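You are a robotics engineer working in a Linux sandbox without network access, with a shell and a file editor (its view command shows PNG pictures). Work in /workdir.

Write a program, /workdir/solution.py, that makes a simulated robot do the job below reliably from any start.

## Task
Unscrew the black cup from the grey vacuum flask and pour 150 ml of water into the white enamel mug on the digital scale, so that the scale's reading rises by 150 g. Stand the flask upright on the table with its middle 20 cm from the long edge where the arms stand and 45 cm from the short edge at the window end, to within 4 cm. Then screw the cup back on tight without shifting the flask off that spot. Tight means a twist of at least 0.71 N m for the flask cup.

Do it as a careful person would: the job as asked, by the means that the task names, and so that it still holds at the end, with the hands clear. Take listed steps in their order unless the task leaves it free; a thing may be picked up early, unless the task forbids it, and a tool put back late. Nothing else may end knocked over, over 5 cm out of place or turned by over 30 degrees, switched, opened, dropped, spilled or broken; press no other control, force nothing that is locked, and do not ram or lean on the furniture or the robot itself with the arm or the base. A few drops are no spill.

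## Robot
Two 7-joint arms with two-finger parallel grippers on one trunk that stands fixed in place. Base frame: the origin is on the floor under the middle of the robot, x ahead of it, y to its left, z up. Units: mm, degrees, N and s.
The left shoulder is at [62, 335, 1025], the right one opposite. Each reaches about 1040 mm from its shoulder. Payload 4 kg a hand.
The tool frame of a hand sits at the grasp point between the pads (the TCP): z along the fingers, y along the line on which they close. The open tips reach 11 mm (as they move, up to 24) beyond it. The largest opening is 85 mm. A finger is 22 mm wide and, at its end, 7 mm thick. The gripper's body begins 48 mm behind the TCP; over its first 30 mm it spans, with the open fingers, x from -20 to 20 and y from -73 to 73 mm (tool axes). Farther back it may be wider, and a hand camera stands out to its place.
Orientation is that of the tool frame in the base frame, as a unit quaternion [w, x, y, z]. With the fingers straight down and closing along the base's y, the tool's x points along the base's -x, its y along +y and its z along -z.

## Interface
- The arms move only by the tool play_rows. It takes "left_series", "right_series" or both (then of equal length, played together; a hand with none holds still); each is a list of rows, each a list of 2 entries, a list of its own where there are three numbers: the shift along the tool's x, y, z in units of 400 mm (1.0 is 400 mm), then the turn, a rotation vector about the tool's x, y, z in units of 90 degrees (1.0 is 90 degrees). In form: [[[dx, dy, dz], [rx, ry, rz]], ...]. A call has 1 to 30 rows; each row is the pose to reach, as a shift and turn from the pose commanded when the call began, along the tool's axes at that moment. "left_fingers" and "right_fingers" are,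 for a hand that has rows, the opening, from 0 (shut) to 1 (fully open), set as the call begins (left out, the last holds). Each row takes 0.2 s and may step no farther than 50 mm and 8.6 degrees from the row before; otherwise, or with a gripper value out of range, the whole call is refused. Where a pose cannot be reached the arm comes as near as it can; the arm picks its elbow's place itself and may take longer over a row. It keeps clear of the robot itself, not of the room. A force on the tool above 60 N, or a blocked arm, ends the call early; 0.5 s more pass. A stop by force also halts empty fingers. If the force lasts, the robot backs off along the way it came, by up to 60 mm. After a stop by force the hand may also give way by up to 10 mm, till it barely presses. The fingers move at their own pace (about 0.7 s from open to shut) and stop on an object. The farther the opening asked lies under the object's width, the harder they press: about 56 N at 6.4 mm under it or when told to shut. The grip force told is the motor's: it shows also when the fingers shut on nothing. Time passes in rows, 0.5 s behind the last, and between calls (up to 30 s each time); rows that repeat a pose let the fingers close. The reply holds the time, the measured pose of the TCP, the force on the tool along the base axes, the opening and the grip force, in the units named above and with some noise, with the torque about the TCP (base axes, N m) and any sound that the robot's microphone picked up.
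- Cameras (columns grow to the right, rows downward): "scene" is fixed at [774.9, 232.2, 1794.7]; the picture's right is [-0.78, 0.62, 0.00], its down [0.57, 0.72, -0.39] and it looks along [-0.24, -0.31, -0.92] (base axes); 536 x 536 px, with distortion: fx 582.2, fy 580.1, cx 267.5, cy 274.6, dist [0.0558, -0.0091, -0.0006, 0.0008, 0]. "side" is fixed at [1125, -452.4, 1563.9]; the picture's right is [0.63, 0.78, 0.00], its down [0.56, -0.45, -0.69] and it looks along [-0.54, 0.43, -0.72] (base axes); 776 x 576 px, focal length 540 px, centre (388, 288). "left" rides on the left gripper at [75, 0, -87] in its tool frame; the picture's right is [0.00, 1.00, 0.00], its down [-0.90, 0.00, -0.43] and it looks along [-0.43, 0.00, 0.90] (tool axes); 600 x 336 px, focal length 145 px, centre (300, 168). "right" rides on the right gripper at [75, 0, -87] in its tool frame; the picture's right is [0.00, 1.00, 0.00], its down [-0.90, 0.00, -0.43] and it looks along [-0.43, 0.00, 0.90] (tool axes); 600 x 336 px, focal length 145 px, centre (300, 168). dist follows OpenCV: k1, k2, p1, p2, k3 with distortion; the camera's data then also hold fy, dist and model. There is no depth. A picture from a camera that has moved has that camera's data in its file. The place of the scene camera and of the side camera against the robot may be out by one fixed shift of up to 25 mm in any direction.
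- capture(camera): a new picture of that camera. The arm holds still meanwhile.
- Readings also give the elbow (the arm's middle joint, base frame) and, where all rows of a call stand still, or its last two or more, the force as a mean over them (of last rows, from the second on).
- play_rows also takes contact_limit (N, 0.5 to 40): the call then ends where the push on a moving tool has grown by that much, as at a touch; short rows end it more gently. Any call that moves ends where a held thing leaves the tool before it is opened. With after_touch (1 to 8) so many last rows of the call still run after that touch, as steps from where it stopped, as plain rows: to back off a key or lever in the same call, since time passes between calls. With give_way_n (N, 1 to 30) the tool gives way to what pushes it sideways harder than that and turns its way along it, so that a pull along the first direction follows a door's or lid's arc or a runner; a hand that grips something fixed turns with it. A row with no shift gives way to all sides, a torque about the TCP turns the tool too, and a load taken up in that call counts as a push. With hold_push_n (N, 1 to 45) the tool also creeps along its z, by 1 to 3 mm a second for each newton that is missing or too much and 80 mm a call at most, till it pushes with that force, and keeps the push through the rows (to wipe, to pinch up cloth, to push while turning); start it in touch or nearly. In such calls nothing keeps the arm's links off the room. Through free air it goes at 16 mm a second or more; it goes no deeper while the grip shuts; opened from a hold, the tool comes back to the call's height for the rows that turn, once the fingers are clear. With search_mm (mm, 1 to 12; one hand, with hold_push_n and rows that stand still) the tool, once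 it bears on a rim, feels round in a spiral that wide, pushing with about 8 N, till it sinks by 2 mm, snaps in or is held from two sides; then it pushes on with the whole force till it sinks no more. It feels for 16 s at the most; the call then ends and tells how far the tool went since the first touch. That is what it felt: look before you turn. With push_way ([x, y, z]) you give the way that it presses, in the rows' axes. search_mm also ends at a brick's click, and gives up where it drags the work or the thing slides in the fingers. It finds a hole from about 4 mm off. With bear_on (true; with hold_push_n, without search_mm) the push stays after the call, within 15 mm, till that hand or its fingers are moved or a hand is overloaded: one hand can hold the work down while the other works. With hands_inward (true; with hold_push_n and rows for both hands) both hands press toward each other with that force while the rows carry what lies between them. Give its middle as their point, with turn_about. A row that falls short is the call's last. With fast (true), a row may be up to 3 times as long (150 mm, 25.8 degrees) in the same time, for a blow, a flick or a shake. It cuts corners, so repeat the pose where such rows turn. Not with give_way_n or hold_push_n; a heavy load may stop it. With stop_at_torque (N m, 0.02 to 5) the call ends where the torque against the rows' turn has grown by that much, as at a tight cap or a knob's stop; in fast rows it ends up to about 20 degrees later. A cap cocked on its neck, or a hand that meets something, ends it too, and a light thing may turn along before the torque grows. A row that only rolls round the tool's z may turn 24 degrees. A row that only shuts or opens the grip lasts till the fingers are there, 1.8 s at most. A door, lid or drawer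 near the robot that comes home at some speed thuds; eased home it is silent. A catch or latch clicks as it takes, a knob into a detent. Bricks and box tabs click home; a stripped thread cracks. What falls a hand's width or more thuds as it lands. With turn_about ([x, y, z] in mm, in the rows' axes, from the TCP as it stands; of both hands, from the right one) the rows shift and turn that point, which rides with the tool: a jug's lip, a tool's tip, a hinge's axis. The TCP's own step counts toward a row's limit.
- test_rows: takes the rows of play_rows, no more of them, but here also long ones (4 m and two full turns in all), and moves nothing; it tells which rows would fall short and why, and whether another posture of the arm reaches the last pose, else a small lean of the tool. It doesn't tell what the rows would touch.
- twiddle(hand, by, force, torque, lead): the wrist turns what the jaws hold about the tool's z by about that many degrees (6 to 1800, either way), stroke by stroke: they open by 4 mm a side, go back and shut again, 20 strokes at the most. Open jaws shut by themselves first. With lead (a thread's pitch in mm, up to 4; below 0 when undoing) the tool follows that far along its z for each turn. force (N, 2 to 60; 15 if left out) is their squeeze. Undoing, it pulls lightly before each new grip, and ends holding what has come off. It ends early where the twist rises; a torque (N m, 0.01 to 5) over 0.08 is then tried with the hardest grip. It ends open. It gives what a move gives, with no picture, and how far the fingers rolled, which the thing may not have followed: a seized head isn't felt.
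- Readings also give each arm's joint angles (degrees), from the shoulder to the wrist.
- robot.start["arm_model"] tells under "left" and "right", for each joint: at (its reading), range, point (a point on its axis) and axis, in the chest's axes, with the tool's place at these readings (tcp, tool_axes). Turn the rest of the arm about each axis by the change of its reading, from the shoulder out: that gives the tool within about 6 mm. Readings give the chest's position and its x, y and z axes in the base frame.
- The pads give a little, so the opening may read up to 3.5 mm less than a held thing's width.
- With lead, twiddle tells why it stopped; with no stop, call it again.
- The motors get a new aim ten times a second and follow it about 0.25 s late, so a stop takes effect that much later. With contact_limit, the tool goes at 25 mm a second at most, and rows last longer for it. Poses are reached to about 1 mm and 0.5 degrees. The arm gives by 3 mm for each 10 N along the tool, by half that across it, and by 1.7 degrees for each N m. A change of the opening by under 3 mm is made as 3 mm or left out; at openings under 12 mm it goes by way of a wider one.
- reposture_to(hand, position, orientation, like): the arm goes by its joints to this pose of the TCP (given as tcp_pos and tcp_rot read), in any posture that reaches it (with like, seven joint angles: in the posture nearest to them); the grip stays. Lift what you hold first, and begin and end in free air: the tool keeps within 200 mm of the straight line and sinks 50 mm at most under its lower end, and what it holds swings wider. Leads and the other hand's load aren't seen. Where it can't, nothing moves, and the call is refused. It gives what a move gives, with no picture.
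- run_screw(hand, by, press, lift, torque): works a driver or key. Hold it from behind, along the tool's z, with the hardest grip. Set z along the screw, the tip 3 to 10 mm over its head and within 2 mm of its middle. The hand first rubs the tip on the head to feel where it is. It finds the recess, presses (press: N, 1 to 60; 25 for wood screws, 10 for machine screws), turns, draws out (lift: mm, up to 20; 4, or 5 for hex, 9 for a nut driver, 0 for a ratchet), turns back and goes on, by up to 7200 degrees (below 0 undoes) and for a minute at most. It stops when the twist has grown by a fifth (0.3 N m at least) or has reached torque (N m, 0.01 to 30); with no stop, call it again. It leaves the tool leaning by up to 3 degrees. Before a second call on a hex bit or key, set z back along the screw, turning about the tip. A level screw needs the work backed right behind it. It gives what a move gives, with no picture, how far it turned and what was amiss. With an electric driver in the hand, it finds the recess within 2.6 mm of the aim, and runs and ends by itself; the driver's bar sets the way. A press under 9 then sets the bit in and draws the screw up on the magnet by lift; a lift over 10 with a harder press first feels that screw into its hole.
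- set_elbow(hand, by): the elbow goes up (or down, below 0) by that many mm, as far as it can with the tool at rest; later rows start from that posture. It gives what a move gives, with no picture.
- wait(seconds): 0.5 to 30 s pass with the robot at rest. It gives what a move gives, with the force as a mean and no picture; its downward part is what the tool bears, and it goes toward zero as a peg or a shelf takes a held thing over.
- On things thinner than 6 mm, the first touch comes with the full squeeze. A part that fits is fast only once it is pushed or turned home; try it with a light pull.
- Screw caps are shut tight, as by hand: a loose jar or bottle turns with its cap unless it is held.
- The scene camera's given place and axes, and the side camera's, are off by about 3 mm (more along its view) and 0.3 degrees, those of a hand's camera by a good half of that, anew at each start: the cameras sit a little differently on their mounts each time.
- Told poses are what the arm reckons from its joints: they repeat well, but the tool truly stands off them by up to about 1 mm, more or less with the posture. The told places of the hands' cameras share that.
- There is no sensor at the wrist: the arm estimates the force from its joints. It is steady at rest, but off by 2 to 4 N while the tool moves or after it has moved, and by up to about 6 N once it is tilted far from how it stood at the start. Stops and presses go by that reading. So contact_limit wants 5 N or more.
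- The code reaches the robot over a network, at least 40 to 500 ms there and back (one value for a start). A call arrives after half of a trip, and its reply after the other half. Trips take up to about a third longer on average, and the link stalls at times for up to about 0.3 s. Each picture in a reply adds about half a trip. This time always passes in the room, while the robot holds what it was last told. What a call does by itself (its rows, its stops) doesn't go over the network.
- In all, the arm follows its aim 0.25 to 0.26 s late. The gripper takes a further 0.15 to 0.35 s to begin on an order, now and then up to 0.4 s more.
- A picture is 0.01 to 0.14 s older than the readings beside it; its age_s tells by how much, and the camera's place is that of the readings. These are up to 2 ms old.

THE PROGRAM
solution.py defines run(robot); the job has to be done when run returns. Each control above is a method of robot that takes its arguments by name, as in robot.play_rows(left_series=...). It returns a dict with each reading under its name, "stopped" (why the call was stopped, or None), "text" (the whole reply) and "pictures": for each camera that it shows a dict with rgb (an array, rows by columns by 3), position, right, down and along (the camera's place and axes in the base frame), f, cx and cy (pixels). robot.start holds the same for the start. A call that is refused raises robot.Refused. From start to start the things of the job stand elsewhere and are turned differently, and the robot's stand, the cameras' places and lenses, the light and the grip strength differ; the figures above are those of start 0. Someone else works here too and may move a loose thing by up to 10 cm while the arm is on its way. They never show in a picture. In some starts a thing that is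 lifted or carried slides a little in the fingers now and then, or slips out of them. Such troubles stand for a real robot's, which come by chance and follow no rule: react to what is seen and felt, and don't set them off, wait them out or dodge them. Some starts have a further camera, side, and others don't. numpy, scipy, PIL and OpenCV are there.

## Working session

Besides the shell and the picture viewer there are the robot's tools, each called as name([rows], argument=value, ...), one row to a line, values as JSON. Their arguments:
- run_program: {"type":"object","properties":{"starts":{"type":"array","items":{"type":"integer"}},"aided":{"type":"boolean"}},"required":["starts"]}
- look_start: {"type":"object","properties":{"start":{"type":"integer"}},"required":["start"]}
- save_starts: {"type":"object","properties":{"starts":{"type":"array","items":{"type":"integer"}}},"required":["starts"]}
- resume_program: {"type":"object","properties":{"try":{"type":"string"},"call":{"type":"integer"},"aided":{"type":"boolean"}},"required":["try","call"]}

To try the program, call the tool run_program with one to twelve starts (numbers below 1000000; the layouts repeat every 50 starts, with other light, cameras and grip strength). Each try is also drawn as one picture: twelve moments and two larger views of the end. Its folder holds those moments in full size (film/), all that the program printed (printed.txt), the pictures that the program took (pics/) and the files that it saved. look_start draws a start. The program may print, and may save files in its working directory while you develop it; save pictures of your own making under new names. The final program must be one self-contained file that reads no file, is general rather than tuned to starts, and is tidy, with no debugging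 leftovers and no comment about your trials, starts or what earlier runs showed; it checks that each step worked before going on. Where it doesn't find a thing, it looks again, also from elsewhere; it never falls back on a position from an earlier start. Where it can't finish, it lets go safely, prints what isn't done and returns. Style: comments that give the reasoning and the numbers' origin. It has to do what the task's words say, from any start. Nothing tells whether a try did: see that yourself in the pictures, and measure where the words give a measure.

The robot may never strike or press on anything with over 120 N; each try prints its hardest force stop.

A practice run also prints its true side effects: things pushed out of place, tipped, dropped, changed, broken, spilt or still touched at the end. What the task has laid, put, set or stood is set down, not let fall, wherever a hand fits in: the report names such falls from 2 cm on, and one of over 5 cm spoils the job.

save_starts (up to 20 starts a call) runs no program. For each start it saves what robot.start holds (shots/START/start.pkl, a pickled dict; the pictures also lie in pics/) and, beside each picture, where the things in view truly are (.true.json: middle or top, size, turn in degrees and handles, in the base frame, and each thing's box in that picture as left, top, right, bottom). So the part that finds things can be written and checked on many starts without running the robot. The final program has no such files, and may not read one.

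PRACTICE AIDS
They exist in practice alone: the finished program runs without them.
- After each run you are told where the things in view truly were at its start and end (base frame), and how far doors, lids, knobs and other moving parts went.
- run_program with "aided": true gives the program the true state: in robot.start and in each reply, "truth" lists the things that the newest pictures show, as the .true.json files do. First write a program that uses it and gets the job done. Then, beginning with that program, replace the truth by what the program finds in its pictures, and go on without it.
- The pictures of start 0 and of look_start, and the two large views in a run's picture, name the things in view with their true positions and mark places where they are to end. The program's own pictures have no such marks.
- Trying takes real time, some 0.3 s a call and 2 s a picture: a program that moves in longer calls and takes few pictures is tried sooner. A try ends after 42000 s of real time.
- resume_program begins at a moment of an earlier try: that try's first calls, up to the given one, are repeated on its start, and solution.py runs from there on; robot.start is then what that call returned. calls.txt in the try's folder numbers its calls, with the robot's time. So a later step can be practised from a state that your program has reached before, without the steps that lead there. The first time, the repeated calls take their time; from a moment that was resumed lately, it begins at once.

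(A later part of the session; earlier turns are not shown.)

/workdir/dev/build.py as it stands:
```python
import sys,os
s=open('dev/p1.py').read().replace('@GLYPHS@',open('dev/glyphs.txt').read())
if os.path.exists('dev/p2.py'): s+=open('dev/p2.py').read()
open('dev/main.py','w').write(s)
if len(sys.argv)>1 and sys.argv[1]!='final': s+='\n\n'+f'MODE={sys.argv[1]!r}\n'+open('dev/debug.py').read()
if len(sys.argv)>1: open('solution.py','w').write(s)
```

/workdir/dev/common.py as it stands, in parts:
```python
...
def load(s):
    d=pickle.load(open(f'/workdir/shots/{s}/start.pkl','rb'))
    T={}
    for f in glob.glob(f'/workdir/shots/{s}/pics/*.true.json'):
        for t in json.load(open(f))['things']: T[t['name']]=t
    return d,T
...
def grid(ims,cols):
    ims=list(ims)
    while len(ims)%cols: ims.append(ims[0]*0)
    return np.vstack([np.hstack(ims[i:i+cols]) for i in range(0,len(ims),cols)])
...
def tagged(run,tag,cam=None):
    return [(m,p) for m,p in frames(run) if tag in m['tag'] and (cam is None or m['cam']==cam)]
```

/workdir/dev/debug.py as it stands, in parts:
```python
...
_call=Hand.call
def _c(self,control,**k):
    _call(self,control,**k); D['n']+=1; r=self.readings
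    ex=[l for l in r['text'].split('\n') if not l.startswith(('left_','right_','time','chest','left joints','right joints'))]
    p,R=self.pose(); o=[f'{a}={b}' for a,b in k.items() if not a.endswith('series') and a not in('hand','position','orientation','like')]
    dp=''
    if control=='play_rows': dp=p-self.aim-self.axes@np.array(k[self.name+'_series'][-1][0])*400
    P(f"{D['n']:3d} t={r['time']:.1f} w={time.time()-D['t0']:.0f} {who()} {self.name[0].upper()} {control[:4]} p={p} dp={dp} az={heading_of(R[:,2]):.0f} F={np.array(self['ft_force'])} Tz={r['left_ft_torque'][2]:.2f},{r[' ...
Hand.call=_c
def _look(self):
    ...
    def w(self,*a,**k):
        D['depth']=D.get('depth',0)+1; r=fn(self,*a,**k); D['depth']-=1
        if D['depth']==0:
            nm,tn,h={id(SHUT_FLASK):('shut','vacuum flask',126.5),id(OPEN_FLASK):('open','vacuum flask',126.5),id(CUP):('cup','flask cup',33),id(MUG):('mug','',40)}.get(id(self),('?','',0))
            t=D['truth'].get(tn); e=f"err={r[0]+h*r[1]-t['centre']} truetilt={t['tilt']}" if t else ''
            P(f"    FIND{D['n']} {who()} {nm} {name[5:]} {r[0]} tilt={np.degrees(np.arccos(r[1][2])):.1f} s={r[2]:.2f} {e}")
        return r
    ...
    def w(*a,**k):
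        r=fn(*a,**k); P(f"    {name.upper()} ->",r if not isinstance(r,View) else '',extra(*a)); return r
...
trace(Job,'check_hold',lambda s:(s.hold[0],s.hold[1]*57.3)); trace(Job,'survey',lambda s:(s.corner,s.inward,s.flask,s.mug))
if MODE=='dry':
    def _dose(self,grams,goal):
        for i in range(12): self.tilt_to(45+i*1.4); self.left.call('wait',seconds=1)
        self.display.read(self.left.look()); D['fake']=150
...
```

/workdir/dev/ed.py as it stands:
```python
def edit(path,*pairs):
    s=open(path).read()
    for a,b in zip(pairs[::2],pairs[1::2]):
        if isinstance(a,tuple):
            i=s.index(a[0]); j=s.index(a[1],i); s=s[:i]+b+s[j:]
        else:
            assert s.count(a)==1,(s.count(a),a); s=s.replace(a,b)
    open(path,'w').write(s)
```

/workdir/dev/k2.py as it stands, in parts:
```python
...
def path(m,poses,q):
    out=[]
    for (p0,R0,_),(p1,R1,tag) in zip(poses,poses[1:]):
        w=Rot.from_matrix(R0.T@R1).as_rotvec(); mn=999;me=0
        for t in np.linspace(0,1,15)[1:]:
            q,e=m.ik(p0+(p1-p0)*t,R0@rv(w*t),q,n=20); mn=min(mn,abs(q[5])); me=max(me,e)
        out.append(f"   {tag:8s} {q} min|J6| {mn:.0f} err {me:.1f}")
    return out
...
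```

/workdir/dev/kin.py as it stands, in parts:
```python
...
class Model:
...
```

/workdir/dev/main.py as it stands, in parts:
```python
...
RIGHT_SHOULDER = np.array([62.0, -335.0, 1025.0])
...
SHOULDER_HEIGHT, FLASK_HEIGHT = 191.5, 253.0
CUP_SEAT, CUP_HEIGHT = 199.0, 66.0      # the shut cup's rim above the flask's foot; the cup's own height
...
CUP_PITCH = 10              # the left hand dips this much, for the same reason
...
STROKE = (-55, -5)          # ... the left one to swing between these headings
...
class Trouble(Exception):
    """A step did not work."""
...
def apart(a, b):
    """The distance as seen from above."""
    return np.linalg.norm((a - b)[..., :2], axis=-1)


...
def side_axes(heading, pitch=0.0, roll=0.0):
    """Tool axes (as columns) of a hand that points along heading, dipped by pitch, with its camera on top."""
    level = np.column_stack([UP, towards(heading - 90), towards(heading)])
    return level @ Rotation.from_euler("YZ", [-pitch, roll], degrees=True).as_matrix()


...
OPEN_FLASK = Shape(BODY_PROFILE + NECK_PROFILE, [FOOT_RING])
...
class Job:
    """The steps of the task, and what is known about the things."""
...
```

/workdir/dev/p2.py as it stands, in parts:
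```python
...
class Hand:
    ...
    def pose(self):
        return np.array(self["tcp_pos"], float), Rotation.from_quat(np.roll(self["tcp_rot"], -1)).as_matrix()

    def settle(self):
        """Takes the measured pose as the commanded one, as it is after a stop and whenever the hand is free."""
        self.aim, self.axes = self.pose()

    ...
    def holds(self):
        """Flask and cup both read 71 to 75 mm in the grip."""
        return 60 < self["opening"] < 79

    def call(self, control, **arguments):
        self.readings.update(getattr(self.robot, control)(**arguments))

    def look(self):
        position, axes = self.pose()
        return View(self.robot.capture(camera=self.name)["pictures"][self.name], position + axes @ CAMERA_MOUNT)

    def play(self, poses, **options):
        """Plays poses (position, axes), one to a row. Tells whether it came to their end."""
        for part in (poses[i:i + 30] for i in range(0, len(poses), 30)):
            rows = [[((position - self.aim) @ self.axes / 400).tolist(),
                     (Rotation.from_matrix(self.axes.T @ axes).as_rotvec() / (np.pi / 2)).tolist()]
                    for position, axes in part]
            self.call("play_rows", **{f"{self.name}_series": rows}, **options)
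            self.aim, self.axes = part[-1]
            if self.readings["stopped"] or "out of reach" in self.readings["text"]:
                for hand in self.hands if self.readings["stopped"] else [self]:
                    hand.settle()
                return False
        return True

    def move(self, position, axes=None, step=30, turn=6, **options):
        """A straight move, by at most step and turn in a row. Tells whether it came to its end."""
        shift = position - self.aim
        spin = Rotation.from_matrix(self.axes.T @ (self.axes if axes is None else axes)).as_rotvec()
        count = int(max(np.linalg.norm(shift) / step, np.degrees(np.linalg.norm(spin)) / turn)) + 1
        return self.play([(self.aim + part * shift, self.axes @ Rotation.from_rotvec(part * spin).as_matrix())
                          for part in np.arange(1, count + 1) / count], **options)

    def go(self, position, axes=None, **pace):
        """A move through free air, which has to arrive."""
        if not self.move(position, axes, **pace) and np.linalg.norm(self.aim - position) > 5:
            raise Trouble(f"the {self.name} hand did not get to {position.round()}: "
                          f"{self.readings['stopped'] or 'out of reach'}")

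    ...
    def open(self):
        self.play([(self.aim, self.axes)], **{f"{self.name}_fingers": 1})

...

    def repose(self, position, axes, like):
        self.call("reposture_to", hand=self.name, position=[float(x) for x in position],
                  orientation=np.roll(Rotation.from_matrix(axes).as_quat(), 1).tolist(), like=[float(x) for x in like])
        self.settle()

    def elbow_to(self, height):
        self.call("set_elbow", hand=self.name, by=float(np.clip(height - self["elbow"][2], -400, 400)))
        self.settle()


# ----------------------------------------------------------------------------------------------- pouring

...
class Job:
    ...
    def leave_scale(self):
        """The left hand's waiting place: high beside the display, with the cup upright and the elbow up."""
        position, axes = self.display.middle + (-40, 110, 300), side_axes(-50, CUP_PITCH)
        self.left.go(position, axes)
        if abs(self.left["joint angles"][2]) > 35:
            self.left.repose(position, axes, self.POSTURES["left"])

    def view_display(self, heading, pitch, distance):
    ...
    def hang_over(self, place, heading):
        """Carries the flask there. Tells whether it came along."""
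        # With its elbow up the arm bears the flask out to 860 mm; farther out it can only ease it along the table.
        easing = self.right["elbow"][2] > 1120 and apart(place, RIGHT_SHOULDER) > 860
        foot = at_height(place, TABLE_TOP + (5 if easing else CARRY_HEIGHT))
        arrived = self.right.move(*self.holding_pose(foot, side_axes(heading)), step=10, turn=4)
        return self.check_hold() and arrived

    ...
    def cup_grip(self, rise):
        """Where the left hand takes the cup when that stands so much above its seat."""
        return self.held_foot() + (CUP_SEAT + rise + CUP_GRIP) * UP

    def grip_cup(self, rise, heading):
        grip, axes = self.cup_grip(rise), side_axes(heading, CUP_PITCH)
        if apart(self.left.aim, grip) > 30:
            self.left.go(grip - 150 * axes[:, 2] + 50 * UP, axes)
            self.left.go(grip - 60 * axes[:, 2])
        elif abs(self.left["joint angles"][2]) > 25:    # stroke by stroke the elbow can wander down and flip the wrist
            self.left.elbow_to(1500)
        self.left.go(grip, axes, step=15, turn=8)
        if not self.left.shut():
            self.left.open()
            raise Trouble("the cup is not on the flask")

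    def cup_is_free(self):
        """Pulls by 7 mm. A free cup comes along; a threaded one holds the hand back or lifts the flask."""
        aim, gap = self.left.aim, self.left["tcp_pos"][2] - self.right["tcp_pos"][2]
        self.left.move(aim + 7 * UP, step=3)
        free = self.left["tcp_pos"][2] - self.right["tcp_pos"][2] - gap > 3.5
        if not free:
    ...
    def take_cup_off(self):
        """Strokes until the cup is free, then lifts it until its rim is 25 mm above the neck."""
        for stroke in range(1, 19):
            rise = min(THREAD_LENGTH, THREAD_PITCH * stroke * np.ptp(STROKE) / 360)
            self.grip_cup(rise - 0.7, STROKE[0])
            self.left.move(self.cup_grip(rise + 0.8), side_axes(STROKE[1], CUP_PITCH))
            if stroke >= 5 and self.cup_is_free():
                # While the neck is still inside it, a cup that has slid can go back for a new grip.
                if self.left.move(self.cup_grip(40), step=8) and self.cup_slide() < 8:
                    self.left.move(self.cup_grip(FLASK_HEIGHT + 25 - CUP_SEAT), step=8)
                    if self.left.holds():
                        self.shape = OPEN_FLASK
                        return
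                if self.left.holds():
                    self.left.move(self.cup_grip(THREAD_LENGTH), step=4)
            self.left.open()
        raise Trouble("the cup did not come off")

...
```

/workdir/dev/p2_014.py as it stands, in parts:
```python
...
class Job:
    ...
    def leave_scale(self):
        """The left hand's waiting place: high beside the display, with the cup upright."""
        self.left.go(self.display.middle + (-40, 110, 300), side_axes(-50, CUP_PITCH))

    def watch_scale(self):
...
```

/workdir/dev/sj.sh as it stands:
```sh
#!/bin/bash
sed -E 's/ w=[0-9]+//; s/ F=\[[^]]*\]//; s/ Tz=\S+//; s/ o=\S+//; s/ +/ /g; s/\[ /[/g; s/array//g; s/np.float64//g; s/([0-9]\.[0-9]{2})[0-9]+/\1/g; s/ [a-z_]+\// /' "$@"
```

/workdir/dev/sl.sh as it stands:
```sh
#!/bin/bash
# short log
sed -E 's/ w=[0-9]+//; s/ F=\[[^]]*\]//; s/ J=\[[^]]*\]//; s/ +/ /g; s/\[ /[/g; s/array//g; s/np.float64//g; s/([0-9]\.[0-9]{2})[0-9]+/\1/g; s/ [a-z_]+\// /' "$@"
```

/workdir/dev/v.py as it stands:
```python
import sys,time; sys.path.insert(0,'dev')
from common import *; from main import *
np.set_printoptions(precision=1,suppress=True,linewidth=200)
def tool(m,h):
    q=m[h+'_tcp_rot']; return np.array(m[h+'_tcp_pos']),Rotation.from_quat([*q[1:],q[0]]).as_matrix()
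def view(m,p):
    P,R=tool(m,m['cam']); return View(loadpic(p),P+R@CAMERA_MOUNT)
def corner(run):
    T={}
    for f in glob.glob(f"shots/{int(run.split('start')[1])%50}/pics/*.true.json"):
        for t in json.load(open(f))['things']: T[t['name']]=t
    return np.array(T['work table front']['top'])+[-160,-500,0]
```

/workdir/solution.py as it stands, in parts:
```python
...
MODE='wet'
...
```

```bash
cd /workdir && cat > dev/k7.py <<'EOF'
import sys; sys.path.insert(0,'dev')
from common import *; from kin import *
import main as M
np.set_printoptions(precision=0,suppress=True,linewidth=200)
d,T=load(0); m=Model(d,'left')
for name,off in (('work',(120,420)),('spot',(200,450))):
 for z,p in ((982,10),(1060,10),(1070,0),(1075,-10)):
    print(name,z,p,end=': ')
    for c in ((600,-500),(700,-600),(700,-500),(600,-600)):
        q=[50,60,0,70,-70,-40,40]; w=[]
        for h in range(-5,-56,-5):
            q,e=m.ik(np.array([c[0]+off[0],c[1]+off[1],z]),M.side_axes(h,p),q,pref=0); w.append(q[5] if e<1 else 99)
        print(f'{max(w):.0f}',end=' ')
    print()
EOF
python3 dev/k7.py; grep -h "grip_cup L set_" runs/016*/log.txt | bash dev/sj.sh | cut -c1-120 | head -30;  for s in 17 22 13; do grep -E "(put_cup_on|let_go) L" runs/016_start$s/log.txt | bash dev/sj.sh | cut -c1-130; done
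```

```text
work 982 10: -50 -29 -37 -42 
work 1060 10: -39 -21 -28 -32 
work 1070 0: -56 -36 -44 -48 
work 1075 -10: -71 -50 -59 -63 
spot 982 10: -42 -19 -28 -34 
spot 1060 10: -32 -11 -19 -26 
spot 1070 0: -48 -27 -35 -41 
spot 1075 -10: -63 -40 -49 -56 
224 t=315.2 grip_cup L set_ p=[900.7 -104.5 988.7] dp= az=-55 J=[18 72 10 41 70 -44 -68] e=1156 by=372.0 !! left hand ou
237 t=344.3 grip_cup L set_ p=[896.7 -102.6 979.6] dp= az=-55 J=[21 72 19 43 63 -47 -68] e=1155 by=348.90 !! left hand o
250 t=374.6 grip_cup L set_ p=[897.2 -102.8 977.6] dp= az=-55 J=[19 72 13 42 68 -45 -68] e=1155 by=354.09 !! left hand o
117 t=249.8 grip_cup L set_ p=[900.5 -103.3 987.6] dp= az=-55 J=[21 73 21 42 59 -49 -67] e=1147 by=383.0 !! left hand ou
126 t=272.1 grip_cup L set_ p=[898.1 -101.1 978.3] dp= az=-55 J=[20 72 15 42 66 -46 -68] e=1155 by=351.0 !! left hand ou
139 t=303.4 grip_cup L set_ p=[897.3 -102. 977.7] dp= az=-55 J=[19 72 11 43 68 -44 -66] e=1156 by=353.0 !! left hand out
230 t=314.8 grip_cup L set_ p=[859.3 -152.8 983. ] dp= az=-55 J=[23 68 6 51 64 -39 -58] e=1185 by=323.90 !! left hand ou
244 t=345.6 grip_cup L set_ p=[856.3 -154.8 980.9] dp= az=-55 J=[25 67 10 52 60 -41 -57] e=1186 by=324.20 !! left hand o
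283 t=372.5 grip_cup L set_ p=[850.2 -150.5 984.3] dp= az=-55 J=[28 67 20 54 55 -47 -60] e=1187 by=323.0 !! left hand ou
288 t=382.7 grip_cup L set_ p=[849.7 -151.6 974.4] dp= az=-55 J=[28 67 18 54 55 -46 -59] e=1184 by=320.79 !! left hand o
293 t=391.6 grip_cup L set_ p=[850.7 -151.8 978. ] dp= az=-55 J=[28 67 18 54 56 -45 -59] e=1186 by=319.90 !! left hand o
302 t=408.8 grip_cup L set_ p=[850.3 -151.1 976.4] dp= az=-55 J=[28 67 18 54 55 -46 -58] e=1185 by=322.90 !! left hand o
255 t=350.0 grip_cup L set_ p=[805.7 -106.8 986.4] dp= az=-55 J=[24 60 12 72 52 -52 -46] e=1236 by=301.0 !! left hand ou
234 t=311.0 grip_cup L set_ p=[903.2 -52. 983.8] dp= az=-55 J=[17 70 18 46 65 -51 -67] e=1165 by=343.09 !! left hand out
247 t=337.9 grip_cup L set_ p=[903.6 -52.2 976.7] dp= az=-55 J=[18 71 22 45 62 -53 -69] e=1157 by=349.09 !! left hand ou
252 t=348.1 grip_cup L set_ p=[903.3 -51.4 977.8] dp= az=-55 J=[12 70 3 45 75 -46 -64] e=1165 by=345.0 !! left hand out 
 61 t=128.4 grip_cup L set_ p=[821.5 -179.8 982.9] dp= az=-5 J=[44 68 -8 51 -68 -46 60] e=1184 by=330.0 !! left hand out
239 t=339.9 grip_cup L set_ p=[899.8 -151.2 981.3] dp= az=-55 J=[21 75 8 34 74 -38 -73] e=1135 by=371.79 !! left hand ou
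253 t=368.6 grip_cup L set_ p=[901.6 -151.5 975.8] dp= az=-57 J=[24 77 23 30 66 -44 -79] e=1115 by=386.90 !! left hand o
250 t=308.2 grip_cup L set_ p=[851.4 -101.5 980.6] dp= az=-55 J=[26 66 23 60 52 -53 -58] e=1195 by=338.0 !! left hand ou
255 t=318.9 grip_cup L set_ p=[849.1 -100.3 979.7] dp= az=-55 J=[21 64 10 60 60 -47 -54] e=1206 by=308.90 !! left hand o
264 t=336.4 grip_cup L set_ p=[848. -98.9 982. ] dp= az=-55 J=[24 65 18 60 56 -51 -56] e=1204 by=306.09 !! left hand out
269 t=345.8 grip_cup L set_ p=[848.8 -100.3 978.2] dp= az=-55 J=[22 65 14 60 58 -49 -55] e=1204 by=303.90 !! left hand o
278 t=364.6 grip_cup L set_ p=[848.3 -100. 976.8] dp= az=-55 J=[21 64 11 60 59 -48 -53] e=1206 by=308.79 !! left hand ou
208 t=263.6 put_cup_on L play p=[774.9 231.9 1062.2] dp=[0.4 -0.1 -0.8] az=-50 J=[1 47 28 87 69 -80 -54] e=1309
209 t=266.4 put_cup_on L play p=[904.7 -51.6 1062.3] dp=[0.2 -0.4 -0.7] az=-55 J=[19 66 25 42 68 -52 -80] e=1197
217 t=281.5 put_cup_on L play p=[903.2 -53.1 982. ] dp=[0.5 -0.7 2.3] az=-55 J=[18 71 21 45 62 -53 -68] e=1159 left_fingers=1
269 t=370.6 let_go L play p=[903.4 -51.1 979.8] dp=[0.1 0. 0.4] az=-14 J=[49 69 46 64 -12 -19 -32] e=1173 left_fingers=1
270 t=372.6 let_go L play p=[778.5 -19.9 1021.7] dp=[-0.7 -0.3 -0.3] az=-14 J=[61 54 47 95 -11 -32 -29] e=1268
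205 t=269.5 put_cup_on L play p=[774.3 130.7 1062.9] dp=[-0.2 0.7 -0.1] az=-50 J=[8 44 20 90 65 -68 -50] e=1325
206 t=272.6 put_cup_on L play p=[906.5 -148. 1062.6] dp=[0.1 0.9 -0.4] az=-55 J=[23 71 22 28 76 -42 -91] e=1157
214 t=288.9 put_cup_on L play p=[903.4 -151.5 979.2] dp=[0.1 0.2 -0.7] az=-55 J=[23 76 17 32 67 -41 -75] e=1124 left_fingers=1
263 t=380.4 let_go L play p=[899.5 -152.2 979.2] dp=[-0.3 0.7 0. ] az=-18 J=[53 76 56 49 -9 -7 -46] e=1119 left_fingers=1
264 t=382.4 let_go L play p=[777.5 -113.2 1022.8] dp=[-1. -1.3 1. ] az=-18 J=[68 62 58 84 -6 -23 -45] e=1216
204 t=266.6 put_cup_on L play p=[722.3 132.3 1063.7] dp=[0.3 -0.2 0.7] az=-50 J=[13 40 27 102 62 -73 -45] e=1345
205 t=269.4 put_cup_on L play p=[857.6 -152.3 1063.5] dp=[0.5 0.3 0.5] az=-55 J=[28 62 22 50 65 -43 -73] e=1221
213 t=285.1 put_cup_on L play p=[857.7 -149.4 979.2] dp=[0.5 -0. 0.3] az=-55 J=[27 68 20 52 55 -46 -60] e=1178 left_fingers=1
270 t=382.9 let_go L play p=[855.7 -159.6 980.5] dp=[-0.4 -0.7 0.3] az=-20 J=[58 72 53 62 -7 -16 -44] e=1151 left_fingers=1
271 t=385.0 let_go L play p=[735.9 -113.3 1022.5] dp=[-1. -1.2 -0.3] az=-20 J=[72 59 56 93 -5 -29 -42] e=1239
```

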